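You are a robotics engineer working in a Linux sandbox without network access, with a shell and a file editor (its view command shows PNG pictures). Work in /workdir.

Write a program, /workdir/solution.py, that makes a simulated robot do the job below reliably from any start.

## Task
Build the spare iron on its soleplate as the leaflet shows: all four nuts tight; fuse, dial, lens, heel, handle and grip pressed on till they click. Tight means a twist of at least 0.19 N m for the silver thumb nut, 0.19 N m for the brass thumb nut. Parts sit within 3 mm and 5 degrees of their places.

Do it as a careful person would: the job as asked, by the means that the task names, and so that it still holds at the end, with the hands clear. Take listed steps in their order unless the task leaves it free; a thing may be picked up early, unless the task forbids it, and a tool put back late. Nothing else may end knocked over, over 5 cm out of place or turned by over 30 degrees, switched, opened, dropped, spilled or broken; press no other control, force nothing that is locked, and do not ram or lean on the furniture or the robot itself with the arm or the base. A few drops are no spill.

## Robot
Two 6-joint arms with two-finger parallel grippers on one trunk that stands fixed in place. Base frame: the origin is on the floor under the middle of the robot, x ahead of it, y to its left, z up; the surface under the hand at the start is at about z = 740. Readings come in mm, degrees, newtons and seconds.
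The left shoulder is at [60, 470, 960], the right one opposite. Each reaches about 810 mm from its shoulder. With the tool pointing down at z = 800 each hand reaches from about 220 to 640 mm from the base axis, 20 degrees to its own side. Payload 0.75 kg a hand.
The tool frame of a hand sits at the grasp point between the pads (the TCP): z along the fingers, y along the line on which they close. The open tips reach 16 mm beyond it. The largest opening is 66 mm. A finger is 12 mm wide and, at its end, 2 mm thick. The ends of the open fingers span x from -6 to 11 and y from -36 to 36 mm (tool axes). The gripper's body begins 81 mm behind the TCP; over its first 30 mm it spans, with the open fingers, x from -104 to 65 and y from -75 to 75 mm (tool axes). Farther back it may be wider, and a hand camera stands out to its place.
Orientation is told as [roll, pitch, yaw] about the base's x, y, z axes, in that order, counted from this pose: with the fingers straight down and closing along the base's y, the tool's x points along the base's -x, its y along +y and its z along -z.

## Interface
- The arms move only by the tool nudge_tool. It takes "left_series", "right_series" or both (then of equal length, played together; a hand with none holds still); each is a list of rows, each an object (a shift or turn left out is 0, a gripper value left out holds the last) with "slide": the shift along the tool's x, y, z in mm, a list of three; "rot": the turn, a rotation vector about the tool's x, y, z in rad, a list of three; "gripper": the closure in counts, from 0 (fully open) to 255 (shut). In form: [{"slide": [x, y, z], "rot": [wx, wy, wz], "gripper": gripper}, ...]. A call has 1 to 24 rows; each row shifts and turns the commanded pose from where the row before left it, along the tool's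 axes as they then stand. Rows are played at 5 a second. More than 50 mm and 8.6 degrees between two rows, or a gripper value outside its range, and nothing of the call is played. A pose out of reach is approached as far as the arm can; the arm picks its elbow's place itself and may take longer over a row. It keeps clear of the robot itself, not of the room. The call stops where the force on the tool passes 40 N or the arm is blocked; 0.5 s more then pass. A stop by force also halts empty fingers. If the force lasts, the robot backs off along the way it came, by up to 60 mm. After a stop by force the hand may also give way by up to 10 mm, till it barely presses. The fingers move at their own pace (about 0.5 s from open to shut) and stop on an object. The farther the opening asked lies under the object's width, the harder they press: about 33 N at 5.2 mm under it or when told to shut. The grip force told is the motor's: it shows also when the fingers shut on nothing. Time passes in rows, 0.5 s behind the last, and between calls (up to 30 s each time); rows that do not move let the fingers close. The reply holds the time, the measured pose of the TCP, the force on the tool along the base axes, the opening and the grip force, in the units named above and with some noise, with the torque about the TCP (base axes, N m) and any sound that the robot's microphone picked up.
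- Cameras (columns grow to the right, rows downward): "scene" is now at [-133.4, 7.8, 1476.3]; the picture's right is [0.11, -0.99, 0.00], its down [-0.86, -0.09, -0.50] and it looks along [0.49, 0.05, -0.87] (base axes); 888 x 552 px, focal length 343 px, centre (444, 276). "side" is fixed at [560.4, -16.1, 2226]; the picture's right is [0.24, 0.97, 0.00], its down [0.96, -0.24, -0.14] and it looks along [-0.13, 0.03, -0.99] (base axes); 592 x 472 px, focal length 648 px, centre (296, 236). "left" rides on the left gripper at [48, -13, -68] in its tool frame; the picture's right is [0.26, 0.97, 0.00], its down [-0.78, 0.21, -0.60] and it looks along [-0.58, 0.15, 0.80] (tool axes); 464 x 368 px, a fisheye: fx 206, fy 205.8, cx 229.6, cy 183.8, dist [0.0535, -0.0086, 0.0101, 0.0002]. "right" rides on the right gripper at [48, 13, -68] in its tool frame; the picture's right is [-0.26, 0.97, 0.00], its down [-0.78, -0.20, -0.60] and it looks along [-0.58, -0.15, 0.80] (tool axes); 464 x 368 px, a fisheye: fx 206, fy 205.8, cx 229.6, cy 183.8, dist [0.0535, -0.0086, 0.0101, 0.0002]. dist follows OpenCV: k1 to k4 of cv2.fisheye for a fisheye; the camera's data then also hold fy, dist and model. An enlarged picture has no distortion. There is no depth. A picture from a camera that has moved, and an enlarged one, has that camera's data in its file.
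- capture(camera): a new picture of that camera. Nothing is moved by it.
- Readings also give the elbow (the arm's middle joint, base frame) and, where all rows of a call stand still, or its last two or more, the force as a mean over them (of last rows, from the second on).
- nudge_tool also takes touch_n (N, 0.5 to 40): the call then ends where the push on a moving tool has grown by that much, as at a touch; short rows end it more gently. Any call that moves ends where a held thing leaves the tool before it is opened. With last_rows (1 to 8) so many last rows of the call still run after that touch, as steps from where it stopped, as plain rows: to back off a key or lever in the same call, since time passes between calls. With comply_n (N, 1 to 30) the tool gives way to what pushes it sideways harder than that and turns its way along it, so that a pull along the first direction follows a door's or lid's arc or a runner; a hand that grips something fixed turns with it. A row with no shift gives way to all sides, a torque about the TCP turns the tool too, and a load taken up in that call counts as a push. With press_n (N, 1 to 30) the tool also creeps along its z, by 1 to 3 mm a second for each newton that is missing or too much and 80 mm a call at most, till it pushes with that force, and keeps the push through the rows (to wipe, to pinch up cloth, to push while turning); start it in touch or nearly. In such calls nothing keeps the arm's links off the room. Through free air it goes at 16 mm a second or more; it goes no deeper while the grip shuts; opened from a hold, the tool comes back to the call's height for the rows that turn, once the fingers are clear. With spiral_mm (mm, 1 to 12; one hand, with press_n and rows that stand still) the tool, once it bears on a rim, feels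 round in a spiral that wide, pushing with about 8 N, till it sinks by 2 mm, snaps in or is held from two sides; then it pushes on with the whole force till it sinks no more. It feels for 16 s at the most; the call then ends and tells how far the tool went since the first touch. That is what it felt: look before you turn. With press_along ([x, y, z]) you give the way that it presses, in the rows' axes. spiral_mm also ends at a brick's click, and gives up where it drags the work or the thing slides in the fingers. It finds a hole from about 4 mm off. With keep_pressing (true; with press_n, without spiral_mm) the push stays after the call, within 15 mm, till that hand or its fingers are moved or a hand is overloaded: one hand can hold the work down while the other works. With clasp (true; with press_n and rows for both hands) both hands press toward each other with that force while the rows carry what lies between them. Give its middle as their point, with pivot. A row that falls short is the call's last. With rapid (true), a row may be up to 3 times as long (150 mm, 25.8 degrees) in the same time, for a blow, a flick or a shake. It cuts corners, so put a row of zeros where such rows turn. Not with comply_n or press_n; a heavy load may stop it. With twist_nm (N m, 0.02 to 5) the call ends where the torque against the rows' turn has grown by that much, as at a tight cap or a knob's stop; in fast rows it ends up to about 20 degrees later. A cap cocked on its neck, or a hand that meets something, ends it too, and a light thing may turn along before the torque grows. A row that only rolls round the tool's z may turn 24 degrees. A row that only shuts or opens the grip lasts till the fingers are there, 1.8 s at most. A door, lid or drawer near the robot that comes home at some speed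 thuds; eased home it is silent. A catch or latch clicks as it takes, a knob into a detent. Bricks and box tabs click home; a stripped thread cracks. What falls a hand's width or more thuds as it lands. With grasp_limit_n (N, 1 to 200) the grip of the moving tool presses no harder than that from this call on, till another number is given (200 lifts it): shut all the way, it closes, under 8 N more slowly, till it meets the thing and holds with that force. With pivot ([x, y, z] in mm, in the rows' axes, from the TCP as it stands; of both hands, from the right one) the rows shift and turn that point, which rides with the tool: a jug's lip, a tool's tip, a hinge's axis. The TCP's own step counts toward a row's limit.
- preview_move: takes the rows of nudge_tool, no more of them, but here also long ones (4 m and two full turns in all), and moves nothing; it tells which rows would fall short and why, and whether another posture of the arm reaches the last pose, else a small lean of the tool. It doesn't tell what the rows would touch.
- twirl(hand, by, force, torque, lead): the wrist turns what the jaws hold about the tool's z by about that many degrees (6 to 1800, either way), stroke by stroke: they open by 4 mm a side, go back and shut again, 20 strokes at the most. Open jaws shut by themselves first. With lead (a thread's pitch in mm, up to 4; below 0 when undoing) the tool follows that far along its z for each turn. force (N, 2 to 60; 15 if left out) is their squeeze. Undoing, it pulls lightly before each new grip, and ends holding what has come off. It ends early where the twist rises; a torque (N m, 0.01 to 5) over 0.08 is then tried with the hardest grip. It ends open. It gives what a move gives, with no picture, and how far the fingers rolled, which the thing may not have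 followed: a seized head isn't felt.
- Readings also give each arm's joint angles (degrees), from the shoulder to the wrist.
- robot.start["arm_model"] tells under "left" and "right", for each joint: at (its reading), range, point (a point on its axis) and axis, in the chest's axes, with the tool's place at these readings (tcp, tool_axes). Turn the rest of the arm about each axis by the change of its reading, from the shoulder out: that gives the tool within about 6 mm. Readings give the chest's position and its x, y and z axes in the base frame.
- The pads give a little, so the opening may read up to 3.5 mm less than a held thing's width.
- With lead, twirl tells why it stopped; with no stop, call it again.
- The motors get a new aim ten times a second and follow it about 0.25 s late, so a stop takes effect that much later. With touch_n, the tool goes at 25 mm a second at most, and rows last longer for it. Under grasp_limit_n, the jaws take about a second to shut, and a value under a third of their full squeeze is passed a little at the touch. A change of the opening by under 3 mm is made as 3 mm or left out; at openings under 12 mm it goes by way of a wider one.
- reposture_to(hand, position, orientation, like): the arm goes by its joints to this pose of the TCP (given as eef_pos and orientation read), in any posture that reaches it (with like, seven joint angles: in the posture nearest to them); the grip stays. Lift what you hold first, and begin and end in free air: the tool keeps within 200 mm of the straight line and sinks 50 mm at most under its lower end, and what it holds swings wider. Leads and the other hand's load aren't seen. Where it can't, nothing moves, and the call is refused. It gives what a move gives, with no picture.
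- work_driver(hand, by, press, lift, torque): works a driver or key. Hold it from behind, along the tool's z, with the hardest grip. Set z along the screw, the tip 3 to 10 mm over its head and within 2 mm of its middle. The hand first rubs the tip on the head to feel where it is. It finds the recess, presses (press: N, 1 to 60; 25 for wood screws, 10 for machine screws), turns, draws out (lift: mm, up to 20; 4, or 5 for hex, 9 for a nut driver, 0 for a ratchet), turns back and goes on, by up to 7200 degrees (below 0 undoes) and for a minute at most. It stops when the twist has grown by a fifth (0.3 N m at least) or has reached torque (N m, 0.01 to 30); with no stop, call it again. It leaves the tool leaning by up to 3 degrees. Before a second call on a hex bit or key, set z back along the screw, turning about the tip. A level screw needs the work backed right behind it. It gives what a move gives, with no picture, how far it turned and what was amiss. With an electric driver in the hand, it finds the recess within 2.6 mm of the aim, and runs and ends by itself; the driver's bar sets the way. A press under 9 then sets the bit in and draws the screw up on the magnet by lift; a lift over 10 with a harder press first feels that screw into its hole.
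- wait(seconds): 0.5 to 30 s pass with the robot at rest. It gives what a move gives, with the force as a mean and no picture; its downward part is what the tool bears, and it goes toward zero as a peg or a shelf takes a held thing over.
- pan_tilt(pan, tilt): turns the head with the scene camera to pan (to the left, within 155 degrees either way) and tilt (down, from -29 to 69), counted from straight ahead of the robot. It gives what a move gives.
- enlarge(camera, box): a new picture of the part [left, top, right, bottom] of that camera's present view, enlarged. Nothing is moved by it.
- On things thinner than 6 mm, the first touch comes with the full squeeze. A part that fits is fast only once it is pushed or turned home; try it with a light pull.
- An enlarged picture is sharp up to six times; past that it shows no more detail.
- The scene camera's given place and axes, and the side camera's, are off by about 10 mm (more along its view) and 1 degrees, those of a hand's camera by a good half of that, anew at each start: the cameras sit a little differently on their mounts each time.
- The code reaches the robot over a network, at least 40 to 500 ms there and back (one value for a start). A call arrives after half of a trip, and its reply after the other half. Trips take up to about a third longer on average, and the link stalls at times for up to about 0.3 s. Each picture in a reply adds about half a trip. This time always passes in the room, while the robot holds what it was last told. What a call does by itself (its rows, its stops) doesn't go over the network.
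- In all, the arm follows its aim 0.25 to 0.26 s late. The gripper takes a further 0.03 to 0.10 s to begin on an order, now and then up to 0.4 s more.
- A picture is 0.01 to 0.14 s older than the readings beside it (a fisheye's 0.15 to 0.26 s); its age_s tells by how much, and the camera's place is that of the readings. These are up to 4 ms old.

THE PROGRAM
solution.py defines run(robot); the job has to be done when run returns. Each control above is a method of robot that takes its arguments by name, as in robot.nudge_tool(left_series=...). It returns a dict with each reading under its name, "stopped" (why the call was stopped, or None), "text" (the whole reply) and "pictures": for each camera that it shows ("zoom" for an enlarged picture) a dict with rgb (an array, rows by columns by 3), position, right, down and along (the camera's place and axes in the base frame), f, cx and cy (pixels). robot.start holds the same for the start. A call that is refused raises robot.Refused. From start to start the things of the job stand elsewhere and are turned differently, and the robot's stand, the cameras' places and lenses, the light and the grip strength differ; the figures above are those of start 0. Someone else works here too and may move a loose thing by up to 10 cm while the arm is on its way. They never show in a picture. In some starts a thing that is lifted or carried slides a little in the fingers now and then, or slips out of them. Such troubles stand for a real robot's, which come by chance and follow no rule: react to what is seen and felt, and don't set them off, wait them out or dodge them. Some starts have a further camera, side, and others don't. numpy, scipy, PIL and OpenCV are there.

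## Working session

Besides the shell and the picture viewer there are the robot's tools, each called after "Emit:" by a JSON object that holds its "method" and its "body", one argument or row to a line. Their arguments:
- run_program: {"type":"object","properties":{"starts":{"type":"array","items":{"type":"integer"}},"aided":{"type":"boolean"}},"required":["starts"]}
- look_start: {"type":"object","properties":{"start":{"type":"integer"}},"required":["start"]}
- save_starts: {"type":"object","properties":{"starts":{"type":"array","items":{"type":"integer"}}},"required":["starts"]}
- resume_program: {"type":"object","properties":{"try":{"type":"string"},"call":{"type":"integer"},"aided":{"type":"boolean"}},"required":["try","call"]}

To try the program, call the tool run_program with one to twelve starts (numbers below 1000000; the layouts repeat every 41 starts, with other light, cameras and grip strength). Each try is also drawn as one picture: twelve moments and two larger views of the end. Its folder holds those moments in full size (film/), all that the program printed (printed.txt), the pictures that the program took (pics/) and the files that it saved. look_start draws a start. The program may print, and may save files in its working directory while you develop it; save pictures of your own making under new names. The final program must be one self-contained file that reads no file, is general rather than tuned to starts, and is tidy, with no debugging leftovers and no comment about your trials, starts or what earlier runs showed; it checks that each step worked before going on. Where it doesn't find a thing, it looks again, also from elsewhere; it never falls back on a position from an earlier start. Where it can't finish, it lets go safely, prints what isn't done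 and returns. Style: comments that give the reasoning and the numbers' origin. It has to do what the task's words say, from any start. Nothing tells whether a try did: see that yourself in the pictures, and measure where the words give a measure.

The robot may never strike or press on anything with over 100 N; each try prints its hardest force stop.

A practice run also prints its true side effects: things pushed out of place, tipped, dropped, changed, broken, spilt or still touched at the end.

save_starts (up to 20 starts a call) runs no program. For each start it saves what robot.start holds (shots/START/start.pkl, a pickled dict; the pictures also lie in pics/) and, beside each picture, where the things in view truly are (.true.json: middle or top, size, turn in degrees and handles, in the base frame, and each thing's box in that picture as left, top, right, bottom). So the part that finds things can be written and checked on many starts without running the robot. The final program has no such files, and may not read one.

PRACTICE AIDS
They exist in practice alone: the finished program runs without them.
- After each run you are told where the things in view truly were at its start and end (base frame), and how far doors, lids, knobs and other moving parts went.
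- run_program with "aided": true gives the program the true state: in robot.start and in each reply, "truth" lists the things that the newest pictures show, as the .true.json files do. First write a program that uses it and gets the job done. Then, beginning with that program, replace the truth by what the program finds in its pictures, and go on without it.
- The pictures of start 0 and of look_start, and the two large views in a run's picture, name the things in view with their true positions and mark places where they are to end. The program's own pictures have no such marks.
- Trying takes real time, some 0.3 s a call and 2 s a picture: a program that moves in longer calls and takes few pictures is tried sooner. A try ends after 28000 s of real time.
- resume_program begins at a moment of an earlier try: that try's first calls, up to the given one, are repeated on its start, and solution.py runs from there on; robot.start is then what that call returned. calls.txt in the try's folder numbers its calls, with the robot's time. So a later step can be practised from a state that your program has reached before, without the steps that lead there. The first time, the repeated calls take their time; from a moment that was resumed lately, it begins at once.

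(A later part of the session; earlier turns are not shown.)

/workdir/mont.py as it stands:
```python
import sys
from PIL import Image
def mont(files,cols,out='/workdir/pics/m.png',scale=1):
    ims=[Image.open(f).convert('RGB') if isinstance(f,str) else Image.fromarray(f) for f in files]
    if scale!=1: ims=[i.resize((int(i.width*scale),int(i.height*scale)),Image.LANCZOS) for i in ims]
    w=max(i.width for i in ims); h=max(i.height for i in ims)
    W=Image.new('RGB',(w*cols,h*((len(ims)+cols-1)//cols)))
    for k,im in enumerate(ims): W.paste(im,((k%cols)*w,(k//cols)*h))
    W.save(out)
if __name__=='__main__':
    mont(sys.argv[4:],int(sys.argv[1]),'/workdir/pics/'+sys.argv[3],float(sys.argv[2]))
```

```bash
cd /workdir && for s in 9 37 5 33 7; do echo "== $s"; grep -E " (EXP|builtin) " runs/027_start$s/notes.txt | cut -c1-330 | sed -e 's/true //' ; done | head -230
```

```text
== 9
#126 t184 l EXP fuse none touch [0.2 0.7 0.5] (array([ 0.,  0., 13.]), 2) False
#128 t185 l EXP fuse none after [0.6 1.  0.2] (array([ 0.,  0., 13.]), 2) False
#142 t198 l EXP fuse s4 touch [-0.9  3.5  4.4] (array([ 3.,  1., 17.]), 2) False
#143 t216 l builtin  17.3 [-2.7 -0.   9.7] left joints allow a turn about the tool's z of: [240.0, -100.0] the left tool went since the first touch: [0.6, -2.4, -3.9]
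#144 t216 l EXP fuse s4 after [1.6 4.1 0.5] (array([ 0.,  0., 13.]), 2) False
#158 t229 l EXP fuse drag touch [-0.3 -0.2  4.5] (array([-4.,  1., 17.]), 2) False
#168 t243 l EXP fuse drag after [-4.6 -0.1  4.4] (array([-4.,  6., 17.]), 2) False
#179 t253 l EXP fuse s4 touch [ 2.1 -0.1  4.4] (array([-3., -1., 17.]), 2) False
#180 t269 l builtin  16.0 [0.5 0.8 1.1] left joints allow a turn about the tool's z of: [240.0, -100.0] the left tool went since the first touch: [0.0, 4.0, -3.4] stopped in row 2 (left hand): it sank and bears again, or is held from two sides; the commanded pose is now the measured one
#181 t269 l EXP fuse s4 after [-1.8 -0.2  1.1] (array([ 0.,  1., 14.]), 2) False
#196 t283 l EXP fuse peck touch [-1.8 -2.   4.2] (array([-2.,  1., 17.]), 2) False
#215 t301 l EXP fuse peck after [-0.6 -3.7  4. ] (array([-4.,  0., 17.]), 2) False
#226 t311 l EXP fuse s6 touch [-1.8 -0.2  0.8] (array([-1.,  1., 13.]), 2) False
#227 t328 l builtin  17.7 [4.  9.3 7.8] left joints allow a turn about the tool's z of: [240.0, -110.0] the left tool went since the first touch: [-2.1, -0.7, -0.2]
#228 t328 l EXP fuse s6 after [-0.8 -0.8  0.8] (array([-1.,  0., 13.]), 3) False
#245 t344 l EXP fuse drag touch [-0.1 -0.6  0.6] (array([ 0.,  0., 13.]), 2) False
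#255 t359 l EXP fuse drag after [-1.6  0.8  1. ] (array([ 0.,  1., 14.]), 2) False
#268 t371 l EXP fuse s4 touch [ 0.7 -1.4  4.4] (array([-2., -1., 17.]), 2) False
#269 t388 l builtin  17.3 [-0.5  5.7  6.7] left joints allow a turn about the tool's z of: [240.0, -100.0] the left tool went since the first touch: [5.2, -0.7, -3.8]
#270 t388 l EXP fuse s4 after [1.1 4.2 0.5] (array([ 0.,  0., 13.]), 2) False
#282 t399 l EXP fuse peck touch [-2.   1.1  4. ] (array([-2.,  3., 17.]), 2) False
#301 t417 l EXP fuse peck after [-1.7 -2.7  3.9] (array([-6.,  3., 17.]), 2) False
#314 t429 l EXP fuse final touch [-2.5 -0.7  4.2] (array([-4.,  3., 17.]), 2) False
#315 t446 l builtin  17.6 [-3. -1. 10.] left joints allow a turn about the tool's z of: [240.0, -100.0] the left tool went since the first touch: [3.8, -2.3, -3.8]
#316 t446 l EXP fuse final after [1.  4.5 0.6] (array([ 0., -1., 13.]), 3) False
#563 t736 r EXP lens none touch [-0.8  0.2  4.6] (array([ -1., -63.,  21.]), 2) False
#565 t737 r EXP lens none after [ 0.2 -0.6  4.5] (array([ -2., -64.,  21.]), 1) False
#576 t747 r EXP lens s4 touch [2.3 1.8 0.8] (array([  2., -65.,  18.]), 2) False
#577 t764 r builtin  17.3 [0.5 5.  8.5] right joints allow a turn about the tool's z of: [320.0, -20.0] the right tool went since the first touch: [-4.3, -0.4, -0.2]
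#578 t764 r EXP lens s4 after [ 2.6 -2.3  0.9] (array([ -2., -65.,  18.]), 1) False
#590 t776 r EXP lens drag touch [-2.7 -1.8  4.4] (array([ -2., -60.,  21.]), 1) False
#597 t785 r EXP lens drag after [ 5.4 -2.1  0.9] (array([ -2., -66.,  18.]), 0) False
#607 t795 r EXP lens s4 touch [-1.5 -2.2  4.7] (array([ -2., -59.,  21.]), 1) False
#608 t806 r builtin  11.1 [-12.2  13.3   5.7] right joints allow a turn about the tool's z of: [320.0, -20.0] the right tool went since the first touch: [-1.9, 6.7, -5.0] stopped in row 2 (right hand): it sank and bears again, or is held from two sides; the commanded pose is now the measured one
#609 t806 r EXP lens s4 after [-8.1 -4.1 -0.8] (array([ -5., -54.,  16.]), 1) False
#619 t816 r EXP lens peck touch [-3.1  2.1  5.4] (array([  1., -59.,  22.]), 0) False
#638 t833 r EXP lens peck after [-1.8  0.4  6.2] (array([  0., -60.,  23.]), 1) False
#649 t843 r EXP lens s6 touch [-4.   1.4  9.5] (array([  0., -58.,  26.]), 0) False
#650 t848 r builtin  5.5 [0.3 0.  2.7] right joints allow a turn about the tool's z of: [320.0, -20.0] the right tool went since the first touch: [2.0, 4.4, -4.8] stopped in row 2 (right hand): it sank and bears again, or is held from two sides; the commanded pose is now the measured one
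#651 t848 r EXP lens s6 after [-10.1   5.3  -0.3] (array([  4., -52.,  17.]), 2) False
#666 t862 r EXP lens drag touch [-0.7  4.1  4.2] (array([  3., -61.,  21.]), 0) False
#673 t872 r EXP lens drag after [5.4 2.3 0.7] (array([  1., -65.,  18.]), 1) False
#689 t887 r EXP lens s4 touch [-3.  -1.7  3.8] (array([ -2., -58.,  21.]), 1) False
#690 t904 r builtin  17.3 [  5.8 -11.2   3.2] right joints allow a turn about the tool's z of: [330.0, -20.0] the right tool went since the first touch: [-2.0, 2.6, -3.6]
#691 t904 r EXP lens s4 after [-6.3 -3.1  0.1] (array([ -2., -54.,  17.]), 1) False
#705 t918 r EXP lens peck touch [1.7 0.9 4.4] (array([  1., -63.,  21.]), 1) False
#709 t921 r EXP lens peck after [ 5.1 -1.4  0.8] (array([ -1., -66.,  18.]), 1) False
#721 t933 r EXP lens final touch [-1.8  3.2  4.8] (array([  3., -59.,  22.]), 1) False
#722 t945 r builtin  12.0 [-1.7  0.3  4.4] right joints allow a turn about the tool's z of: [330.0, -20.0] the right tool went since the first touch: [-0.5, -5.7, -5.1] heard: snap stopped in row 2 (right hand): it sank and bears again, or is held from two sides; the commanded pose is now the measured one
#723 t945 r EXP lens final after [ 3.5  2.7 -0.6] (array([  2., -66.,  17.]), 1) True
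#908 t1167 l EXP grip none touch [0.5 0.8 3.4] [] False
#910 t1168 l EXP grip none after [0.3 0.4 3.2] [] False
#924 t1181 l EXP grip s4 touch [ 2.5 -0.1  3.6] [] False
#925 t1198 l builtin  17.3 [-7.8 -5.4  4.3] left joints allow a turn about the tool's z of: [290.0, -50.0] the left tool went since the first touch: [-1.2, -1.1, 0.3] stops so far: 3, the hardest at 40 N
#926 t1198 l EXP grip s4 after [ 3.4 -0.2  3.2] [] False
#939 t1210 l EXP grip drag touch [-2.5  0.9  6.1] [] False
#949 t1225 l EXP grip drag after [-5.6  1.6  5.9] [] False
#959 t1234 l EXP grip s4 touch [-2.5  2.7  5.9] [] False
#960 t1247 l builtin  12.8 [ -8.9 -14.8   0.4] left joints allow a turn about the tool's z of: [290.0, -60.0] the left tool went since the first touch: [-6.9, 3.3, -0.3] stops so far: 3, the hardest at 40 N
#961 t1247 l EXP grip s4 after [-5.7 -4.8  5.3] [] False
#974 t1259 l EXP grip peck touch [-1.1 -1.9  5.4] [] False
#993 t1276 l EXP grip peck after [-1.3 -4.3  5.5] [] False
#1006 t1288 l EXP grip final touch [3.8 2.3 3.7] [] False
#1007 t1306 l builtin  18.0 [-19.7 -21.6  12.7] left joints allow a turn about the tool's z of: [290.0, -50.0] the left tool went since the first touch: [1.7, -0.4, -0.8] stops so far: 3, the hardest at 40 N
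#1008 t1306 l EXP grip final after [5.2 5.7 3.3] [] False
== 37
#309 t483 l EXP fuse none touch [ 0.4 -0.1  0.6] (array([ 1., -1., 12.]), 2) False
#311 t484 l EXP fuse none after [ 0.  -0.6  1. ] (array([ 0., -1., 12.]), 3) False
#320 t494 l EXP fuse s4 touch [-1.6  2.1  5.6] (array([ 3.,  1., 17.]), 2) False
#321 t507 l builtin  13.3 [8.  7.9 2.1] left joints allow a turn about the tool's z of: [40.0, -300.0] the left tool went since the first touch: [5.0, -2.6, -5.9] stopped in row 2 (left hand): it sank and bears again, or is held from two sides; the commanded pose is now the measured one
#322 t507 l EXP fuse s4 after [ 1.4  8.4 -0.1] (array([11., -1., 11.]), 2) False
#334 t520 l EXP fuse drag touch [ 3.  -1.2  5.4] (array([ 3., -4., 17.]), 2) False
#336 t522 l EXP fuse drag after [ 1.4 -5.2  2.8] (array([ 0., -1., 14.]), 3) False
#352 t539 l EXP fuse s4 touch [ 0.1 -2.4  0.9] (array([ 0., -1., 12.]), 2) False
#353 t557 l builtin  17.6 [16.  25.   3.2] left joints allow a turn about the tool's z of: [50.0, -300.0] the left tool went since the first touch: [-3.3, 2.7, 0.0]
#354 t557 l EXP fuse s4 after [-2.8 -5.5  1. ] (array([-1.,  0., 12.]), 2) False
#364 t568 l EXP fuse peck touch [3.4 2.3 6.3] (array([ 7., -6., 17.]), 2) False
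#383 t588 l EXP fuse peck after [ 2.4 -0.6  5.2] (array([ 3., -5., 17.]), 3) False
#397 t603 l EXP fuse s6 touch [3.1 0.7 5.2] (array([ 5., -6., 17.]), 2) False
#398 t620 l builtin  17.7 [-10.3 -13.4   6.9] left joints allow a turn about the tool's z of: [40.0, -300.0] the left tool went since the first touch: [-1.5, 6.6, -4.3]
#399 t620 l EXP fuse s6 after [-3.5 -0.9  0.9] (array([ 0.,  1., 12.]), 3) False
#411 t633 l EXP fuse drag touch [ 0.9 -2.3  5.5] (array([-1., -4., 17.]), 2) False
#415 t639 l EXP fuse drag after [-4.4 -1.6  1.9] (array([ 0.,  1., 13.]), 3) False
#428 t653 l EXP fuse s4 touch [ 2.5 -1.   5.3] (array([ 1., -6., 17.]), 2) False
#429 t670 l builtin  17.6 [10.7  8.7  8.7] left joints allow a turn about the tool's z of: [40.0, -300.0] the left tool went since the first touch: [0.4, 3.1, -4.7]
#430 t670 l EXP fuse s4 after [-0.5 -0.3  0.6] (array([ 1.,  0., 12.]), 2) False
#443 t684 l EXP fuse peck touch [2.4 2.9 5.3] (array([ 4., -4., 17.]), 2) False
#462 t704 l EXP fuse peck after [ 3.6 -0.9  5.3] (array([ 0., -4., 17.]), 2) False
#475 t718 l EXP fuse final touch [-1.9  1.4  5.5] (array([ 3.,  1., 17.]), 2) False
#476 t724 l builtin  6.0 [-7.2 -7.3  0.3] left joints allow a turn about the tool's z of: [40.0, -300.0] the left tool went since the first touch: [-3.6, -0.6, -6.0] heard: snap stopped in row 2 (left hand): it sank and bears again, or is held from two sides; the commanded pose is now the measured one
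#477 t724 l EXP fuse final after [-1.1 -1.6 -0.2] (array([ 0., -1., 11.]), 1) True
#799 t1252 r EXP lens none touch [-0.9  1.2  0.4] (array([ -1., -62.,  22.]), 139) False
#801 t1254 r EXP lens none after [-0.4  0.4  0.4] (array([ -1., -62.,  22.]), 138) False
#813 t1267 r EXP lens s4 touch [1.  0.5 0.8] (array([ -2., -63.,  22.]), 139) False
#814 t1284 r builtin  17.6 [ 2.7 -4.5  6.4] right joints allow a turn about the tool's z of: [50.0, -290.0] the right tool went since the first touch: [1.3, 6.4, -4.6]
#815 t1284 r EXP lens s4 after [-5.8  2.2 -3.8] (array([  1., -56.,  17.]), 139) False
#826 t1296 r EXP lens drag touch [-1.9 -2.1 -1.4] (array([ -4., -59.,  19.]), 139) False
#828 t1298 r EXP lens drag after [-1.3 -3.2 -3.5] (array([ -5., -59.,  17.]), 139) False
#840 t1311 r EXP lens s4 touch [ 0.7 -3.3 -1.9] (array([ -5., -61.,  19.]), 139) False
#841 t1330 r builtin  18.5 [ 10.1 -12.9   7.1] right joints allow a turn about the tool's z of: [60.0, -290.0] the right tool went since the first touch: [-3.3, 0.2, -0.1]
#842 t1330 r EXP lens s4 after [-1.7 -5.8 -4.1] (array([ -6., -59.,  17.]), 140) False
#856 t1345 r EXP lens peck touch [-2.4  0.6 -0.3] (array([  0., -58.,  21.]), 139) False
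#863 t1352 r EXP lens peck after [-1.7  2.9 -2.5] (array([  2., -59.,  18.]), 139) False
#875 t1364 r EXP lens s6 touch [-0.1  3.3 -0.4] (array([  2., -60.,  21.]), 139) False
#876 t1382 r builtin  17.7 [-13.1  14.4   8.6] right joints allow a turn about the tool's z of: [50.0, -290.0] the right tool went since the first touch: [4.1, 2.1, -3.4]
#877 t1382 r EXP lens s6 after [-2.1  7.8 -3.8] (array([  6., -58.,  17.]), 139) False
#887 t1393 r EXP lens drag touch [-2.1 -2.4 -0.8] (array([ -4., -58.,  20.]), 139) False
#891 t1399 r EXP lens drag after [-6.  -0.9 -3.8] (array([ -1., -56.,  17.]), 139) False
#903 t1412 r EXP lens s4 touch [2. 2. 1.] (array([  1., -64.,  22.]), 140) False
#904 t1424 r builtin  12.1 [-0.8  1.7  1.7] right joints allow a turn about the tool's z of: [50.0, -290.0] the right tool went since the first touch: [-7.2, 4.3, -4.9] stopped in row 2 (right hand): it sank and bears again, or is held from two sides; the commanded pose is now the measured one
#905 t1424 r EXP lens s4 after [-2.  -5.1 -3.7] (array([ -5., -59.,  17.]), 140) False
#922 t1442 r EXP lens peck touch [ 0.6 -3.   0. ] (array([ -3., -61.,  21.]), 140) False
#941 t1462 r EXP lens peck after [ 3.4 -4.3  0.5] (array([ -5., -64.,  22.]), 140) False
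#955 t1477 r EXP lens final touch [-1.5 -2.3 -0.5] (array([ -2., -58.,  21.]), 140) False
#956 t1496 r builtin  18.6 [ 10.9 -16.   10. ] right joints allow a turn about the tool's z of: [60.0, -290.0] the right tool went since the first touch: [1.7, -0.9, -0.2]
#957 t1496 r EXP lens final after [-4.   0.9 -4.1] (array([ -1., -56.,  17.]), 141) False
== 5
#117 t181 l EXP fuse none touch [0.5 0.6 1.5] (array([ 0.,  0., 13.]), 6) False
#119 t183 l EXP fuse none after [0.3 0.5 1.4] (array([ 0.,  0., 12.]), 6) False
#132 t197 l EXP fuse s4 touch [1.3 3.1 6.9] (array([ 3., -2., 18.]), 6) False
#133 t206 l builtin  8.8 [-1.  -1.1  2.3] left joints allow a turn about the tool's z of: [70.0, -270.0] the left tool went since the first touch: [-4.1, 3.3, -5.2] stopped in row 2 (left hand): it sank and bears again, or is held from two sides; the commanded pose is now the measured one
#134 t206 l EXP fuse s4 after [-1.7 -0.3  2.1] (array([ 0.,  0., 13.]), 6) False
#148 t221 l EXP fuse drag touch [ 2.3 -2.4  6.2] (array([-1., -4., 17.]), 6) False
#153 t228 l EXP fuse drag after [-1.6 -3.3  4. ] (array([-1.,  0., 15.]), 6) False
#164 t240 l EXP fuse s4 touch [3.2 3.6 6.8] (array([ 5., -5., 18.]), 6) False
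#165 t250 l builtin  10.2 [-2.8 -2.9  2.3] left joints allow a turn about the tool's z of: [70.0, -270.0] the left tool went since the first touch: [9.6, 3.5, -5.5] stopped in row 2 (left hand): it sank and bears again, or is held from two sides; the commanded pose is now the measured one
#166 t250 l EXP fuse s4 after [-0.4 13.3  1.3] (array([11., -2., 12.]), 5) False
#180 t266 l EXP fuse peck touch [-1.4  1.3  1.7] (array([ 0., -1., 12.]), 5) False
#199 t286 l EXP fuse peck after [-1.1 -2.2  1.9] (array([-1.,  0., 13.]), 5) False
#213 t301 l EXP fuse s6 touch [2.3 2.6 6.8] (array([ 4., -5., 18.]), 5) False
#214 t314 l builtin  13.7 [ 0.5 -1.6  2.1] left joints allow a turn about the tool's z of: [70.0, -270.0] the left tool went since the first touch: [-0.7, -6.8, -6.0] stopped in row 2 (left hand): it sank and bears again, or is held from two sides; the commanded pose is now the measured one
#215 t314 l EXP fuse s6 after [11.   3.3  1.1] (array([  1., -12.,  12.]), 5) False
#226 t326 l EXP fuse drag touch [-0.1 -2.   6.3] (array([-4., -1., 17.]), 5) False
#234 t339 l EXP fuse drag after [-1.5 -1.   2.3] (array([ 0.,  0., 13.]), 5) False
#247 t352 l EXP fuse s4 touch [ 3.4 -1.4  6.4] (array([ 0., -4., 17.]), 5) False
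#248 t366 l builtin  13.0 [ 1.2 -1.1  2.6] left joints allow a turn about the tool's z of: [70.0, -270.0] the left tool went since the first touch: [3.4, 4.9, -4.7] stopped in row 2 (left hand): it sank and bears again, or is held from two sides; the commanded pose is now the measured one
#249 t366 l EXP fuse s4 after [-1.4  2.   1.6] (array([ 0., -1., 12.]), 4) False
#264 t382 l EXP fuse peck touch [-1.8  1.9  1.5] (array([ 0.,  0., 12.]), 5) False
#283 t402 l EXP fuse peck after [-1.5 -0.3  1.7] (array([ 0.,  0., 13.]), 5) False
#295 t415 l EXP fuse final touch [3.4 0.  6.4] (array([ 0., -5., 17.]), 5) False
#296 t433 l builtin  17.6 [-1.4 -2.9  3.4] left joints allow a turn about the tool's z of: [70.0, -270.0] the left tool went since the first touch: [1.7, 1.1, -5.7] heard: snap stopped in row 2 (left hand): it sank and bears again, or is held from two sides; the commanded pose is now the measured one
#297 t433 l EXP fuse final after [2.6 1.9 0.7] (array([ 0., -1., 12.]), 5) True
== 33
#129 t193 l EXP fuse none touch [ 0.8 -0.4 -1.4] (array([ 0.,  0., 12.]), 3) False
#131 t194 l EXP fuse none after [ 0.8 -0.5 -1.5] (array([-1.,  0., 12.]), 3) False
#142 t204 l EXP fuse s4 touch [0.2 3.6 3.6] (array([ 4.,  2., 18.]), 3) False
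#143 t222 l builtin  18.1 [-0.4  0.6  0.9] left joints allow a turn about the tool's z of: [240.0, -100.0] the left tool went since the first touch: [4.9, -2.9, -6.0] stopped in row 2 (left hand): it sank and bears again, or is held from two sides; the commanded pose is now the measured one
#144 t222 l EXP fuse s4 after [ 3.6  8.8 -2.1] (array([12.,  0., 12.]), 3) False
#158 t235 l EXP fuse drag touch [ 0.2 -1.9  3.3] (array([ 0.,  3., 17.]), 3) False
#166 t246 l EXP fuse drag after [ 1.  -3.  -1.3] (array([ 0.,  1., 13.]), 3) False
#175 t254 l EXP fuse s4 touch [-0.7 -0.8  3.1] (array([ 2.,  3., 17.]), 3) False
#176 t271 l builtin  17.3 [ 5.  15.3  5.4] left joints allow a turn about the tool's z of: [240.0, -110.0] the left tool went since the first touch: [-4.4, -3.9, -5.1]
#177 t271 l EXP fuse s4 after [ 2.9 -4.5 -1.2] (array([-1.,  0., 12.]), 3) False
#188 t281 l EXP fuse peck touch [ 2.5 -1.8 -1.3] (array([ 0.,  0., 13.]), 3) False
#207 t298 l EXP fuse peck after [ 2.2 -2.8 -1.7] (array([ 0.,  0., 12.]), 3) False
#217 t307 l EXP fuse s6 touch [3.8 1.8 3.6] (array([ 5., -2., 18.]), 3) False
#218 t324 l builtin  17.2 [-1.7 -8.7  9.7] left joints allow a turn about the tool's z of: [240.0, -110.0] the left tool went since the first touch: [-6.3, 4.2, -5.4]
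#219 t324 l EXP fuse s6 after [ 0.  -4.  -1.6] (array([ 0.,  1., 12.]), 4) False
#231 t335 l EXP fuse drag touch [ 0.4 -3.2 -1.3] (array([ 0.,  0., 13.]), 3) False
#241 t349 l EXP fuse drag after [-0.  -1.  -1.5] (array([ 0.,  1., 13.]), 3) False
#254 t361 l EXP fuse s4 touch [-2.3  1.7  3.5] (array([ 3.,  3., 17.]), 3) False
#255 t378 l builtin  17.2 [0.3 1.6 4. ] left joints allow a turn about the tool's z of: [240.0, -100.0] the left tool went since the first touch: [5.8, -4.1, -3.9]
#256 t378 l EXP fuse s4 after [ 1.5  7.4 -0.5] (array([11.,  0., 13.]), 2) False
#267 t388 l EXP fuse peck touch [-2.3  3.4  3.5] (array([ 6.,  4., 17.]), 3) False
#280 t399 l EXP fuse peck after [-7.2 -0.2 -2.6] (array([ 3., 10., 11.]), 3) False
#290 t408 l EXP fuse final touch [-2.8  1.4  3.4] (array([ 3.,  6., 17.]), 3) False
#291 t426 l builtin  17.6 [ -7.7 -10.8  14.8] left joints allow a turn about the tool's z of: [240.0, -110.0] the left tool went since the first touch: [1.3, -0.7, -0.8]
#292 t426 l EXP fuse final after [-1.   4.1  2.8] (array([ 7.,  4., 17.]), 4) False
#620 t845 r EXP lens none touch [0.7 1.6 0.2] (array([  1., -65.,  18.]), 1) False
#622 t847 r EXP lens none after [0.7 1.5 0.3] (array([  1., -65.,  18.]), 1) False
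#635 t859 r EXP lens s4 touch [2.  1.9 0.3] (array([  2., -66.,  18.]), 1) False
#636 t876 r builtin  17.2 [  8.3 -11.8   8.3] right joints allow a turn about the tool's z of: [90.0, -250.0] the right tool went since the first touch: [1.3, 2.8, -0.2] stops so far: 1, the hardest at 40 N
#637 t876 r EXP lens s4 after [-0.9  3.1  0.4] (array([  1., -65.,  18.]), 1) False
#652 t889 r EXP lens drag touch [ 0.  -1.9  3.9] (array([ -3., -66.,  21.]), 1) False
#662 t903 r EXP lens drag after [-4.7 -2.9  3.3] (array([ -5., -58.,  21.]), 1) False
#677 t917 r EXP lens s4 touch [-1.2 -1.8  4.1] (array([ -3., -62.,  21.]), 1) False
#678 t934 r builtin  17.5 [-6.7  7.6  5.1] right joints allow a turn about the tool's z of: [90.0, -250.0] the right tool went since the first touch: [-2.4, 12.6, -4.4] stops so far: 1, the hardest at 40 N
#679 t934 r EXP lens s4 after [-14.   -4.4  -0.3] (array([ -5., -48.,  17.]), 1) False
#694 t948 r EXP lens peck touch [-3.   4.2  4. ] (array([  4., -59.,  21.]), 2) False
#713 t965 r EXP lens peck after [-0.5 -0.9  4.1] (array([ -1., -61.,  21.]), 2) False
#726 t976 r EXP lens s6 touch [-3.4  0.3  3.7] (array([  0., -59.,  21.]), 2) False
#727 t993 r builtin  17.2 [ 1.1 -9.5  7.3] right joints allow a turn about the tool's z of: [90.0, -250.0] the right tool went since the first touch: [2.7, 0.7, -4.4] stops so far: 1, the hardest at 40 N
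#728 t993 r EXP lens s6 after [-4.2  2.8 -0. ] (array([  2., -57.,  17.]), 1) False
#742 t1006 r EXP lens drag touch [-2.9  3.3  3.4] (array([  3., -58.,  21.]), 1) False
#747 t1013 r EXP lens drag after [-5.6 -2.5 -0.2] (array([ -3., -56.,  17.]), 2) False
#760 t1025 r EXP lens s4 touch [-3.   2.6  4. ] (array([  1., -58.,  21.]), 1) False
#761 t1042 r builtin  17.2 [-1.3 -7.8  8.4] right joints allow a turn about the tool's z of: [90.0, -250.0] the right tool went since the first touch: [-0.2, 1.4, -4.3] stops so far: 1, the hardest at 40 N
#762 t1042 r EXP lens s4 after [-4.5  2.   0.1] (array([  2., -57.,  17.]), 1) False
#774 t1053 r EXP lens peck touch [-0.1  3.7  3.7] (array([  4., -60.,  21.]), 1) False
#793 t1070 r EXP lens peck after [2.6 1.9 4.1] (array([  1., -64.,  21.]), 2) False
#807 t1082 r EXP lens final touch [ 1.5 -1.6  4.1] (array([ -2., -63.,  21.]), 2) False
#808 t1100 r builtin  17.6 [  2.7 -14.2  14.2] right joints allow a turn about the tool's z of: [90.0, -250.0] the right tool went since the first touch: [0.0, -0.6, -1.6] stops so far: 1, the hardest at 40 N
#809 t1100 r EXP lens final after [ 0.9 -1.4  2.5] (array([ -3., -62.,  21.]), 4) False
#1121 t1446 l EXP grip none touch [ 0.2 -0.2  3.3] [] False
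#1123 t1447 l EXP grip none after [-0.1 -0.7  3.2] [] False
#1135 t1458 l EXP grip s4 touch [-0.7 -1.   3.3] [] False
#1136 t1475 l builtin  17.2 [-5.9 -2.1  4.2] left hand out of reach, approached as far as the arm can: row 2 (row 2: joint 2 at its end (1 is at the shoulder); short by 0.0 mm and 0.0 degrees) left joints allow a turn about the tool's z of: [290.0, -60.0] the left tool went since the first touch: [-8.0, -1.8, 1.9] stops so far: 
#1137 t1475 l EXP grip s4 after [  0.8 -10.9   4.9] [] False
#1149 t1486 l EXP grip drag touch [-1.7 -1.   5.2] [] False
== 7
#435 t560 r EXP lens none touch [ 0.7 -0.6 -0.4] (array([  0., -66.,  18.]), 0) False
#437 t561 r EXP lens none after [ 0.5 -0.6 -0.5] (array([  0., -66.,  18.]), 0) False
#452 t573 r EXP lens s4 touch [1.9 0.2 3.2] (array([  0., -68.,  21.]), 1) False
#453 t584 r builtin  11.0 [ 5.8 -4.7  1.6] right joints allow a turn about the tool's z of: [190.0, -160.0] the right tool went since the first touch: [1.0, 2.8, -3.6] stopped in row 2 (right hand): it sank and bears again, or is held from two sides; the commanded pose is now the measured one
#454 t584 r EXP lens s4 after [-0.8  1.3 -0.4] (array([  0., -66.,  18.]), 1) False
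#469 t596 r EXP lens drag touch [ 0.4  2.8 -0.3] (array([  2., -66.,  18.]), 0) False
#479 t608 r EXP lens drag after [-1.   3.9 -0.5] (array([  3., -66.,  18.]), 1) False
#489 t616 r EXP lens s4 touch [ 1.5  2.6 -0.3] (array([  2., -66.,  18.]), 0) False
#490 t633 r builtin  17.5 [ 13.6 -10.4   3.6] right joints allow a turn about the tool's z of: [190.0, -160.0] the right tool went since the first touch: [-5.1, 2.0, 0.0]
#491 t633 r EXP lens s4 after [-0.6 -2.4 -0.2] (array([ -2., -66.,  18.]), 0) False
#505 t644 r EXP lens peck touch [-3.   3.7  3.3] (array([  4., -63.,  21.]), 0) False
#524 t659 r EXP lens peck after [0.  0.5 3.2] (array([  1., -65.,  21.]), 1) False
#537 t668 r EXP lens s6 touch [-1.1  3.3  3.4] (array([  3., -64.,  21.]), 0) False
#538 t685 r builtin  16.9 [ 15.2 -11.5   7. ] right joints allow a turn about the tool's z of: [180.0, -160.0] the right tool went since the first touch: [1.2, 10.9, -5.0]
#539 t685 r EXP lens s6 after [-12.1   4.8  -1.9] (array([  6., -53.,  16.]), 1) False
#553 t696 r EXP lens drag touch [-0.7 -1.6 -0.4] (array([ -1., -66.,  18.]), 2) False
#563 t709 r EXP lens drag after [-1.4  1.6 -0.5] (array([  1., -65.,  18.]), 3) False
#579 t721 r EXP lens s4 touch [1.3 3.3 3.3] (array([  3., -68.,  21.]), 2) False
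#580 t728 r builtin  6.8 [ 4.2 -3.7  1.5] right joints allow a turn about the tool's z of: [190.0, -160.0] the right tool went since the first touch: [1.0, 2.5, -4.9] stopped in row 2 (right hand): it sank and bears again, or is held from two sides; the commanded pose is now the measured one
#581 t728 r EXP lens s4 after [-4.2  6.8 -1.7] (array([  8., -60.,  16.]), 1) False
#595 t739 r EXP lens peck touch [ 1.6 -0.6  3.1] (array([  2., -65.,  21.]), 2) False
#608 t748 r EXP lens peck after [ 2.  -3.5 -0.3] (array([ -1., -65.,  18.]), 3) False
#619 t757 r EXP lens final touch [ 1.8 -2.6 -0.3] (array([ -1., -65.,  18.]), 2) False
#620 t766 r builtin  9.1 [ 6.5 -4.7  3. ] right joints allow a turn about the tool's z of: [190.0, -160.0] the right tool went since the first touch: [2.7, 0.7, -1.4] heard: snap stopped in row 2 (right hand): it sank and bears again, or is held from two sides; the commanded pose is now the measured one
#621 t766 r EXP lens final after [-1.3  1.6 -1.6] (array([  1., -65.,  16.]), 2) True
```

```bash
cd /workdir && awk '/STEP skirt/{p=1} p' runs/027_start5/notes.txt | grep -v " sight " | cut -c1-170 | head -75
```

```text
#304 t440 l STEP skirt 
#304 t440 l route skirt 0.9 1 19 False
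#310 t454 r examine skirt [13] sup 0.76 n510 step [ 0.9 -0.4  0.7] [-0.9  0.8  0.3]
#318 t465 r grasp skirt -0.6 [-0.1  0.2 -0.6] 27.2 [19.9 43.3 84.5 39.5 48.6 87.4]
#319 t466 r width skirt 5.0 5.2
#320 t468 r hoist0  [ 0.6 -0.3 -3.2]
#320 t468 r hoist  0.0 [ 0.6 -0.3 -3.2] 487.3 527.8 None
#321 t468 r hold skirt [14] sup 0.56 n206 step [-0.6 -1.6  0.9] [ 1.1 -0.7 -2.6]
#325 t474 r hold skirt [15] sup 0.60 n391 step [-0.9 -0.9  0.4] [ 1.3 -1.5 -1.4]
#333 t483 r hold skirt [16] sup 0.64 n391 step [ 0.2 -0.2 -0.2] [ 0.2  0.2 -0.3]
#333 t483 r guide skirt [17] sup 0.62 n207 step [ 0.5  0.2 -0.2] [ 0. -0. -0.]
#344 t496 r entry skirt 1.7 6.0 [ 0.3 -0.8  1.7] 0.0
#347 t500 r seat skirt 1.0 0.0 [-0.8  0.1  1. ]
#354 t509 r examine skirt [18] sup 0.64 n434 step [ 0.1  0.8 -0.7] [ 0.5  1.7 -1. ]
#354 t509 r check skirt 1.1 0.3 2.2 None
#354 t509 r STEP hood 
#354 t509 r route hood 1.1 1 6 False
#358 t516 r examine hood [19] sup 0.75 n542 step [-0.6 -0.2 -1. ] [ 0.4 -0.6 -0.4]
#369 t530 r grasp hood -0.4 [ 0.  -0.5 -0.4] 66.0 [ 20.3  31.8 111.4  60.9  37.9  66. ]
#370 t532 r width hood 54.7 56
#371 t534 r hoist0  [ 0.9 -0.4 -2.5]
#371 t534 r hoist  1.5 [ 0.9 -0.4 -2.5] 389.8 448.5 None
#372 t534 r hold hood [20] sup 0.70 n243 step [ 0.4  0.3 -0.3] [-0.   0.5 -0.3]
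#372 t534 r lookout hood 10.8 130.9 [  0. -70.   0.]
#376 t539 r guide hood [21] sup 0.27 n79 step [-0.4  0.2  0. ] [-0. -0. -0.]
#380 t544 r hold hood [22] sup 0.72 n477 step [ 0.  0. -0.] [ 0.1 -0.   0. ]
#385 t549 r hold hood [23] sup 0.75 n482 step [-0.  -0.   0.1] [ 0.1  0.1 -0. ]
#385 t549 r guide hood [24] sup 0.00 n0 step [0. 0. 0.] [0. 0. 0.]
#399 t566 r entry hood 7.2 14.4 [ 3.2 -0.3  7.2] 0.0
#402 t569 r seat hood 2.9 0.0 [-0.6  2.3  2.9]
#409 t579 r examine hood [25] sup 0.65 n492 step [ 0.1  0.3 -0.4] [0.  1.6 0.1]
#409 t579 r check hood 2.5 2.5 1.9 None
#413 t583 r examine hood [26] sup 0.70 n550 step [-1.  -0.5 -0. ] [-0.1  0.2  0. ]
#413 t583 r check hood 2.4 2.4 2.0 None
#417 t588 r examine hood [27] sup 0.66 n462 step [0.5 0.1 0.3] [ 0.5 -0.2 -0.1]
#417 t588 r check hood 2.3 2.7 1.9 None
#417 t588 r route hood 0.0 0 17 False
#422 t600 l examine hood [28] sup 0.69 n533 step [ 0.1 -0.3  0.2] [-0.6 -0.1 -0.2]
#432 t613 l grasp hood -1.1 [-0.   0.6 -1.1] 66.0 [ -42.5   52.7   52.5   -4.2   69.3 -130.1]
#433 t615 l width hood 55.1 56
#434 t616 l draw  3 [-0.7  0.   2.4]
#435 t617 l draw  6 [-0.5  0.1  3.4]
#436 t618 l draw  9 [-1.  -1.5  4.3]
#438 t624 l draw  12 [-0.9 -1.6  6.3]
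#440 t630 l hoist0  [-0.9 -0.7 -3.5]
#440 t630 l hoist  1.5 [-0.9 -0.7 -3.5] 564.6 584.1 None
#441 t630 l hold hood [29] sup 0.72 n244 step [-0.1 -0.2 -3. ] [-0.1 -1.1 -0. ]
#441 t630 l lookout hood 1.4 183.7 [-60. -70.   0.]
#445 t634 l guide hood [30] sup 0.32 n146 step [0.  0.7 0. ] [-0.  0. -0.]
#449 t639 l hold hood [31] sup 0.72 n490 step [ 0.   0.  -0.2] [ 0.  0. -0.]
#454 t644 l hold hood [32] sup 0.73 n490 step [-0.   0.1  0.1] [-0.  -0.  -0.1]
#454 t644 l guide hood [33] sup 0.00 n0 step [0. 0. 0.] [0. 0. 0.]
#463 t655 l entry hood 10.6 14.4 [ 1.1  1.4 10.6] 0.0
#468 t661 l snag hood 3.5 0.0
#471 t667 l snag hood 3.5 0.0
#474 t674 l snag hood 3.6 0.0
#477 t681 l seat hood 3.8 0.0 [1.4 2.  3.8]
#484 t690 l examine hood [34] sup 0.63 n425 step [ 0.2 -1.  -0.9] [-0.3  1.9  0.1]
#484 t690 l check hood 2.2 2.9 1.7 None
#488 t696 l examine hood [35] sup 0.67 n428 step [-0.2  0.  -0.1] [-0.1  0.   0.2]
#488 t696 l check hood 2.1 2.8 1.8 None
#492 t701 l examine hood [36] sup 0.66 n501 step [ 0.3 -0.   0.3] [ 0.1 -0.  -0.2]
#492 t701 l check hood 2.2 3.0 1.7 None
#492 t701 l route hood 0.5 0 77 False
#496 t709 l examine hood [37] sup 0.69 n537 step [-0.  -0.1 -0.3] [-0.1  0.2 -0.2]
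#507 t722 l grasp hood -0.3 [-0.1  1.1 -0.3] 66.0 [ -43.9   56.2   45.7   -3.7   72.1 -132.6]
#508 t724 l width hood 54.5 55.5
#509 t725 l draw  3 [-0.4 -0.4  0.2]
#510 t726 l draw  6 [-1.6 -1.3  0.6]
#512 t732 l draw  9 [ 0.1 -0.1  6.1]
#513 t733 l draw  12 [-0.8 -1.3  9.2]
#514 t735 l hoist0  [-1.3 -0.7 -4.8]
#514 t735 l hoist  1.5 [-1.3 -0.7 -4.8] 577.5 595.5 None
#515 t735 l hold hood [38] sup 0.73 n243 step [-0.3 -0.4  0.4] [ 0.5 -0.5 -0.4]
#515 t735 l lookout hood 11.9 117.2 [-60. -70.   0.]
```

```bash
cd /workdir && awk '/STEP lens/{p=1} p' runs/027_start37/notes.txt | grep -v " sight " | cut -c1-190 | head -60; cat dev/fits.py; cat src/25_parts.py
```

```text
#570 t846 r STEP lens 
#570 t846 r route lens 1.1 1 4 False
#574 t853 r examine lens [52] sup 0.28 n263 step [-0.7 -1.5  0.1] [-0.6 -1.  -3.9]
#574 t853 r trial lens [53] sup 0.56 n130 step [-0.2 -0.   0.3] [-1.5  1.6 -0.6]
#574 t853 r neighbour dial 0.7 148 [-0.2 -1.4  0.5] [-0.1  0.3  0.8]
#574 t853 r route lens 1.1 1 28 False
#579 t865 r examine lens [54] sup 0.31 n164 step [ 0.5 -0.1 -0.1] [-0.2  0.1 -4.8]
#579 t865 r trial lens [55] sup 0.59 n130 step [-0.1 -0.1  0.1] [-2.   0.7 -0.1]
#579 t865 r neighbour dial 0.6 37 [ 0.1 -0.1  0. ] [-1.5  0.4 -0.2]
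#579 t865 r route lens 1.0 1 7 False
#583 t871 r examine lens [56] sup 0.40 n170 step [-0.6 -0.   0.1] [-0.6 -0.2 -1.2]
#583 t871 r trial lens [57] sup 0.46 n117 step [ 0.   0.  -0.1] [-0.4 -0.1  0. ]
#588 t881 r examine lens [58] sup 0.45 n165 step [0.9 0.8 1.7] [ 2.3 10.3  0.9]
#588 t881 r trial lens [59] sup 0.50 n129 step [ 0.  -0.1  0.1] [ 1.   0.2 -0.2]
#588 t881 r neighbour dial 0.9 149 [ 0.5 -1.8  1.3] [-0.1 -0.2  0.4]
#589 t888 r route lens 0.0 1 17 False
#593 t893 r examine lens [60] sup 0.51 n149 step [ 0.  -0.3 -0.5] [ 1.5 -0.1 -0.1]
#593 t893 r trial lens [61] sup 0.50 n115 step [-0.1  0.1 -0.4] [0.2 0.6 0.1]
#593 t893 r route lens 10.4 1 103 [  -0. -165.   13.]
#598 t912 r examine lens [62] sup 0.28 n291 step [-2.2 -1.6  0.1] [-0.1 -0.8 -0.1]
#598 t912 r trial lens [63] sup 0.56 n132 step [-0.4 -0.1  0.8] [-1.3  2.6  0.2]
#598 t912 r neighbour heel 0.6 221 [0.2 0.3 0.2] [-0.6  0.8  0.9]
#598 t912 r neighbour dial 0.7 152 [-0.6  1.3 -1.1] [-0.1 -0.   0. ]
#598 t912 r route lens 0.9 1 2 False
#602 t917 r examine lens [64] sup 0.40 n163 step [ 0.7  1.  -0.2] [0.  1.2 3.1]
#602 t917 r trial lens [65] sup 0.59 n189 step [ 0.3  0.1 -0.5] [-2.1 -1.8  1.8]
#602 t917 r neighbour dial 0.7 164 [0.1 0.6 0.7] [-0.5  0.6 -0.8]
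#602 t917 r route lens 1.0 1 4 False
#606 t925 r examine lens [66] sup 0.39 n159 step [-1.2  0.1  0.6] [-0.7 -0.7  1.3]
#606 t925 r trial lens [67] sup 0.43 n122 step [ 0.1 -0.1  0.1] [ 0.8  0.  -0.2]
#610 t931 r examine lens [68] sup 0.50 n169 step [ 0.3 -1.2 -0.7] [ -2.6   2.6 -12.5]
#610 t931 r trial lens [69] sup 0.52 n129 step [-0. -0. -0.] [ 0.8  0.3 -0.3]
#610 t931 r neighbour dial 0.9 135 [ 0.8 -2.6  0.9] [ 0.1 -1.   0.4]
#611 t936 r route lens 2.6 1 1 False
#617 t944 r examine lens [70] sup 0.45 n164 step [-0.1 -0.  -0.1] [-1.8  0.5 -3.1]
#617 t944 r trial lens [71] sup 0.47 n119 step [ 0.1 -0.   0.1] [-0.   0.7  0.1]
#617 t944 r neighbour dial 0.6 166 [-0.2  1.2 -0.1] [0.2 0.3 0.4]
#617 t944 r route lens 0.0 1 12 False
#621 t950 r examine lens [72] sup 0.53 n149 step [0.6 1.7 0. ] [-1.2 -0.9  0.3]
#621 t950 r trial lens [73] sup 0.52 n118 step [ 0.   0.  -0.1] [-1.1  0.7  0.1]
#621 t950 r route lens 9.3 1 33 [236.1 -57.8  14.7]
#626 t971 r examine lens [74] sup 0.39 n255 step [-0.9 -3.3  0.4] [ 3.8  2.3 -1. ]
#626 t971 r trial lens [75] sup 0.43 n120 step [-0.1  0.  -0.2] [ 0.2 -0.1  0.1]
#631 t981 r examine lens [76] sup 0.31 n283 step [ 0.4  1.9 -0.1] [-0.9  1.1  0.7]
#631 t981 r trial lens [77] sup 0.51 n125 step [-0.   0.5 -0.6] [-0.2  0.8  0.2]
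#631 t981 r neighbour dial 0.9 78 [-0.4 -1.8  1. ] [0.3 1.1 0.3]
#633 t991 r TROUBLE lens the lens can't be got into a hold that fits it
#648 t0 - search s005 lens 0.71/0.97 at [479.  69.   7.] up [-1.  0.  0.]
#648 t0 - survey  ['lens'] [] [-0.  -0.3] [-0.2 -0. ]
#648 t0 - route lens 1.2 1 4 False
#652 t1016 r examine lens [78] sup 0.27 n263 step [ 1.7 -2.1  0.1] [-0.  -0.4 -2.6]
#652 t1016 r trial lens [79] sup 0.54 n130 step [-0.2  0.   0.3] [-0.7  1.8 -0.3]
#652 t1016 r neighbour heel 0.7 340 [-0.1 -0.2  0.4] [ 0.6 -0.2 -0.2]
#652 t1016 r route lens 1.1 1 1 False
#657 t1028 r examine lens [80] sup 0.30 n164 step [ 0.7 -0.1  0. ] [-0.2  0.2 -3.5]
#657 t1028 r trial lens [81] sup 0.46 n128 step [ 0.  -0.   0.2] [-0.1 -0.1  0.2]
#657 t1028 r route lens 1.3 1 1 False
#661 t1034 r examine lens [82] sup 0.33 n164 step [-0.8  0.3 -0.4] [ 0.4  0.  -1.1]
#661 t1034 r trial lens [83] sup 0.44 n196 step [-0.  -0.1  0.4] [-0.5  0.3 -0.2]
#666 t1044 r examine lens [84] sup 0.57 n160 step [-0.2  0.7 -5.9] [4.  7.4 5.8]
import sys; sys.path.insert(0,'/workdir')
from mont import mont
import numpy as np, cv2, os
from PIL import Image
# fits.py out run n n n ... (run may change: token containing 'start')
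out=sys.argv[1]; ims=[]; size=int(os.environ.get('SZ',464))
for a in sys.argv[2:]:
    if 'start' in a: run=a; continue
    f='/workdir/runs/%s/'%run+('fits/%03d.jpg'%int(a) if a.isdigit() else a)
    im=Image.open(f).convert('RGB'); im=im.resize((int(im.width*size/im.height),size)); ims.append(np.array(im))
mont(ims,int(os.environ.get('COLS',4)),'/workdir/pics/%s.png'%out)


def boat(rear, tip, half_width):
    return hull(rear, tip, np.array([0.922, 1, 0.921, 0.615, 0.02]) * half_width)


def plate(thickness):
    holes = (STUDS[0], 0), (STUDS[1], 0)
    return (prism(hull(-67, 69.8, (27.9, 28.3, 27.2, 20.3, 1.2)), 0, thickness)
            + rims(4.6, thickness, *holes) + rims(4.6, 0, *holes, facing=-1))


def bored(radius, height, bore):
    return lathe([(radius, 0), (radius, height)]) + rims(bore, height, (0, 0)) + rims(bore, 0, (0, 0), facing=-1)


def arch(x, half_width, height):
    """A section of the grip: half of a superellipse."""
    a = np.linspace(0, math.pi, 13)
    return np.column_stack([x + 0 * a, half_width * np.sign(np.cos(a)) * abs(np.cos(a)) ** 0.7, height * abs(np.sin(a)) ** 0.7])


# The outline that the handle's bar and the grip share, as x, half width and the grip's height.
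BAR = np.array([(-103.1, 12, 10.2), (-99.2, 17.1, 12), (-60, 17.5, 12), (-40, 16.3, 12), (-22.7, 15.4, 12), (10, 16.4, 12),
                (34.8, 16.4, 12), (43.4, 12.1, 10.1), (49, 4, 5.7)])
POCKET = rectangle(-26.5, 6.5, -19.3, 19.3), rectangle(-23.5, 3.5, -16.6, 16.6)
RIDGE = hull(-99.7, 82.9, (25, 26, 25.8, 24.1, 17.2, 0.5))
LEG = [(18.7, 0), (18.2, 13), (16.2, 20), (14.5, 28), (15.5, 42.6)]
SCREWS = rims(2.8, 9.4, (-7, -9), (-7, 0), (-7, 9)).moved(rot_y(rad(90)))
SHAPES = {
    "element": plate(4).painted(BROWN),
    "insulator": plate(4).painted(WHITE),
    "pressure plate": (plate(8) + loft(ring(POCKET[0], 8), ring(POCKET[0], 13.6), ring(POCKET[1], 13.6),
                                       ring(POCKET[1], 8), tube=True)).painted(CHARCOAL),
    "silver nut": bored(12.35, 11, 4.3).painted(SILVER),
    "terminal block": ((box(-9, 9, -24, 24, 0, 14) + rims(3, 14, (0, -18), (0, 18))
                        + rims(3, 0, (0, -18), (0, 18), facing=-1)).painted(WHITE)
                       + (peg(2, 14, 19.7, 0, -6, 0.8) + peg(2, 14, 19.7, 0, 6, 0.8)
                          + SCREWS + SCREWS.moved(rot_z(math.pi))).painted(BRASS)),
    "thermostat": (box(-12.8, 12.8, -15.9, 15.9, 0, 15.8).painted(BLUE) + prism(circle(5.4, n=12), 15.8, 18).painted(SILVER)
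                   + peg(3, 18, 41).painted(BRASS)),
    "spacer": bored(8, 17, 3.5).painted(WHITE),
    "fuse": (box(-6.85, 6.85, -11.85, 11.85, 0.1, 13.9) + rims(2.5, 0, (0, -6), (0, 6), facing=-1)).painted(RED),
    "skirt": loft(ring(boat(-101.5, 100, 52.2), 0), ring(boat(-101.1, 100.3, 51.7), 12.5), ring(boat(-99.7, 95.9, 50.45), 25),
                  ring(boat(-95.7, 89.1, 46.45), 25), ring(boat(-95.4, 89.8, 46.6), 0), tube=True).painted(TEAL),
    "hood": (loft(ring(boat(-100.7, 95.7, 50), 0), ring(boat(-100, 90.4, 45.2), 8), ring(boat(-99.8, 87, 37), 12.4),
                  ring(boat(-99.6, 82.8, 26), 13.2), crease=50) + prism(RIDGE, 13.2, 29)
             + rims(3.55, 29, (STUDS[0], 0), (STUDS[1], 0)) + rims(4.65, 29, (-10, 0))
             + peg(4, 29, 38, -85.1) + peg(2.5, 29, 35.5, 62.3)).painted(CREAM),
    "brass nut": bored(12.35, 11, 3.3).painted(BRASS),
    "heel": (prism(mirrored([(-47.5, 45.1), (-35.2, 46.7), (15.5, 27.3), (43.3, 20.8), (49.6, 14.7)]), 20, 26.6)
             .moved(rot_y(rad(-90))) + box(-20, 11, -18, 18, 0, 9) + rims(4.5, 9, (0, 0))
             + rims(4.5, 0, (0, 0), facing=-1)).painted(TEAL),
    "lens": (lathe([(7, 0), (7, 8), (5.6, 11.9), (3.2, 13)], n=20, crease=50) + rims(3, 0, (0, 0), facing=-1)).painted(ORANGE),
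    "dial": (lathe([(19.7, 0), (19.7, 12)], n=32) + rims(2, 12, (10.8, 0)) + rims(3.4, 0, (0, 0), facing=-1)
             + rims(1.1, 12, (0, -10.8), (-9.4, 0), (-12.2, 0), (-2.9, 10.8), (0, 10.8), (2.9, 10.8))).painted(CREAM),
    "handle": (prism(mirrored(BAR[:, :2]), 42.6, 50.2) + lathe(LEG, STUDS[0], 0, 16, crease=50) + lathe(LEG, STUDS[1], 0, 16, crease=50)
               + peg(2.9, 50.2, 55.4, -66.1) + peg(2.9, 50.2, 55.4, 18.9)).painted(CREAM),
    "grip": loft(*(arch(*section) for section in BAR), crease=50).painted(TEAL),
}
# Holes, pins and dots (a pose whose z faces out, and a radius) by which to tell poses whose outlines are alike.
SPOTS = {"fuse": [(shift(0, y, 0) @ rot_x(math.pi), 2.5) for y in (-6, 6)],
         "terminal block": [(shift(0, y, 15), 2.5) for y in (-6, 6)],
         "lens": [(rot_x(math.pi), 3)],
         "grip": [(shift(x, 0, 0) @ rot_x(math.pi), 3.3) for x in (-66.1, 18.9)],
         "dial": [(shift(x, y, 12), 1.1) for x, y in ((0, -10.8), (-9.4, 0), (-12.2, 0), (-2.9, 10.8), (0, 10.8), (2.9, 10.8))]}
```

```bash
cd /workdir && awk '/STEP lens/{p=1} p' runs/027_start37/notes.txt | grep -v " sight " | cut -c1-150 | sed -n 61,100p | grep -v neighbour; SZ=300 COLS=5 python3 dev/fits.py z1 027_start37 52 53 54 55 58 59 60 61 62 64 65 84 86 88 90; SZ=420 COLS=4 python3 dev/fits.py z2 027_start5 16 17 18 25 26 27 23 21
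```

```text
#666 t1044 r trial lens [85] sup 0.57 n125 step [-0.  0. -0.] [ 0.1  1.7 -1.6]
#667 t1051 r route lens 3.8 1 0 False
#671 t1058 r examine lens [86] sup 0.42 n169 step [-2.5 -2.3  3.8] [-0.   0.6 -1.8]
#671 t1058 r trial lens [87] sup 0.66 n125 step [0. 0. 0.] [ 1.   0.4 -1.1]
#671 t1058 r route lens 5.3 1 44 [223.5 -60.   14.7]
#675 t1065 r examine lens [88] sup 0.29 n166 step [-0.6  0.7 -0. ] [ 0.2  0.  -0.1]
#675 t1065 r trial lens [89] sup 0.19 n207 step [ 0.1 -0.2 -0.1] [ 0.2  0.  -0.1]
#679 t1069 r examine lens [90] sup 0.32 n169 step [-0.3 -0.2 -0.5] [ 0.6  0.1 -0.5]
#679 t1069 r trial lens [91] sup 0.51 n128 step [ 0.  -0.1  0.1] [ 0.8  0.1 -0.3]
#680 t1072 r route lens 5.2 1 68 [223.5 -60.   14.7]
#684 t1079 r examine lens [92] sup 0.29 n253 step [-0.9  0.6 -0.8] [-1.6  0.5 -1. ]
#684 t1079 r trial lens [93] sup 0.59 n130 step [-0. -0. -0.] [-0.2  0.9 -0.2]
#684 t1079 r route lens 0.9 1 2 False
#688 t1085 r examine lens [94] sup 0.39 n161 step [ 0.6  1.2 -0.1] [-0.2  1.   2.1]
#688 t1085 r trial lens [95] sup 0.52 n123 step [ 0.1  0.1 -0.2] [ 0.4 -0.2 -0. ]
#688 t1085 r route lens 5.2 1 42 [223.5 -60.   14.7]
#692 t1092 r examine lens [96] sup 0.53 n166 step [-0.6 -0.9 -1.2] [-0.3  1.   1.2]
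#692 t1092 r trial lens [97] sup 0.57 n132 step [ 0.2  0.1 -0.5] [-0.5 -0.4  0.4]
#699 t1102 r grasp lens 0.5 [0.1 0.7 0.5] 36.0 [-6.7 57.5 55.5 11.1 72.4 32.5]
#700 t1103 r width lens 12.9 14
#701 t1104 r hoist0  [ 0.7 -1.1 -2. ]
#701 t1104 r hoist  0.0 [ 0.7 -1.1 -2. ] 561.6 543.4 None
#702 t1104 r hold lens [98] sup 0.67 n95 step [ 1.3 -0.1  0. ] [ 7.3 -5.8 -1.4]
#706 t1111 r hold lens [99] sup 0.53 n137 step [0.2 0.  0.6] [ 0.1 -0.5 -0.3]
#714 t1122 r route lens 1.2 1 2 False
#718 t1127 r examine lens [100] sup 0.47 n166 step [ 1.7  3.3 -0.1] [  0.   -0.  -11.3]
#718 t1127 r trial lens [101] sup 0.64 n118 step [ 0. -0. -0.] [-0.2  0.1 -0.1]
#718 t1127 r route lens 1.3 1 0 False
#722 t1134 r examine lens [102] sup 0.44 n168 step [ 2.4 -2.4  0.5] [ 0.1  0.  -0.7]
#722 t1134 r trial lens [103] sup 0.79 n126 step [0.1 0.2 0.2] [-0.2  0.5 -0.4]
#722 t1134 r TROUBLE lens the lens can't be got into a hold that fits it
#737 t0 - search s006 lens 0.84/0.96 at [231. -57.  15.] up [-1.  0.  0.]
#737 t0 - survey  ['lens'] [] [ 0.  -0.3] [-0.1 -0.1]
#737 t0 - route lens 1.5 1 28 False
```

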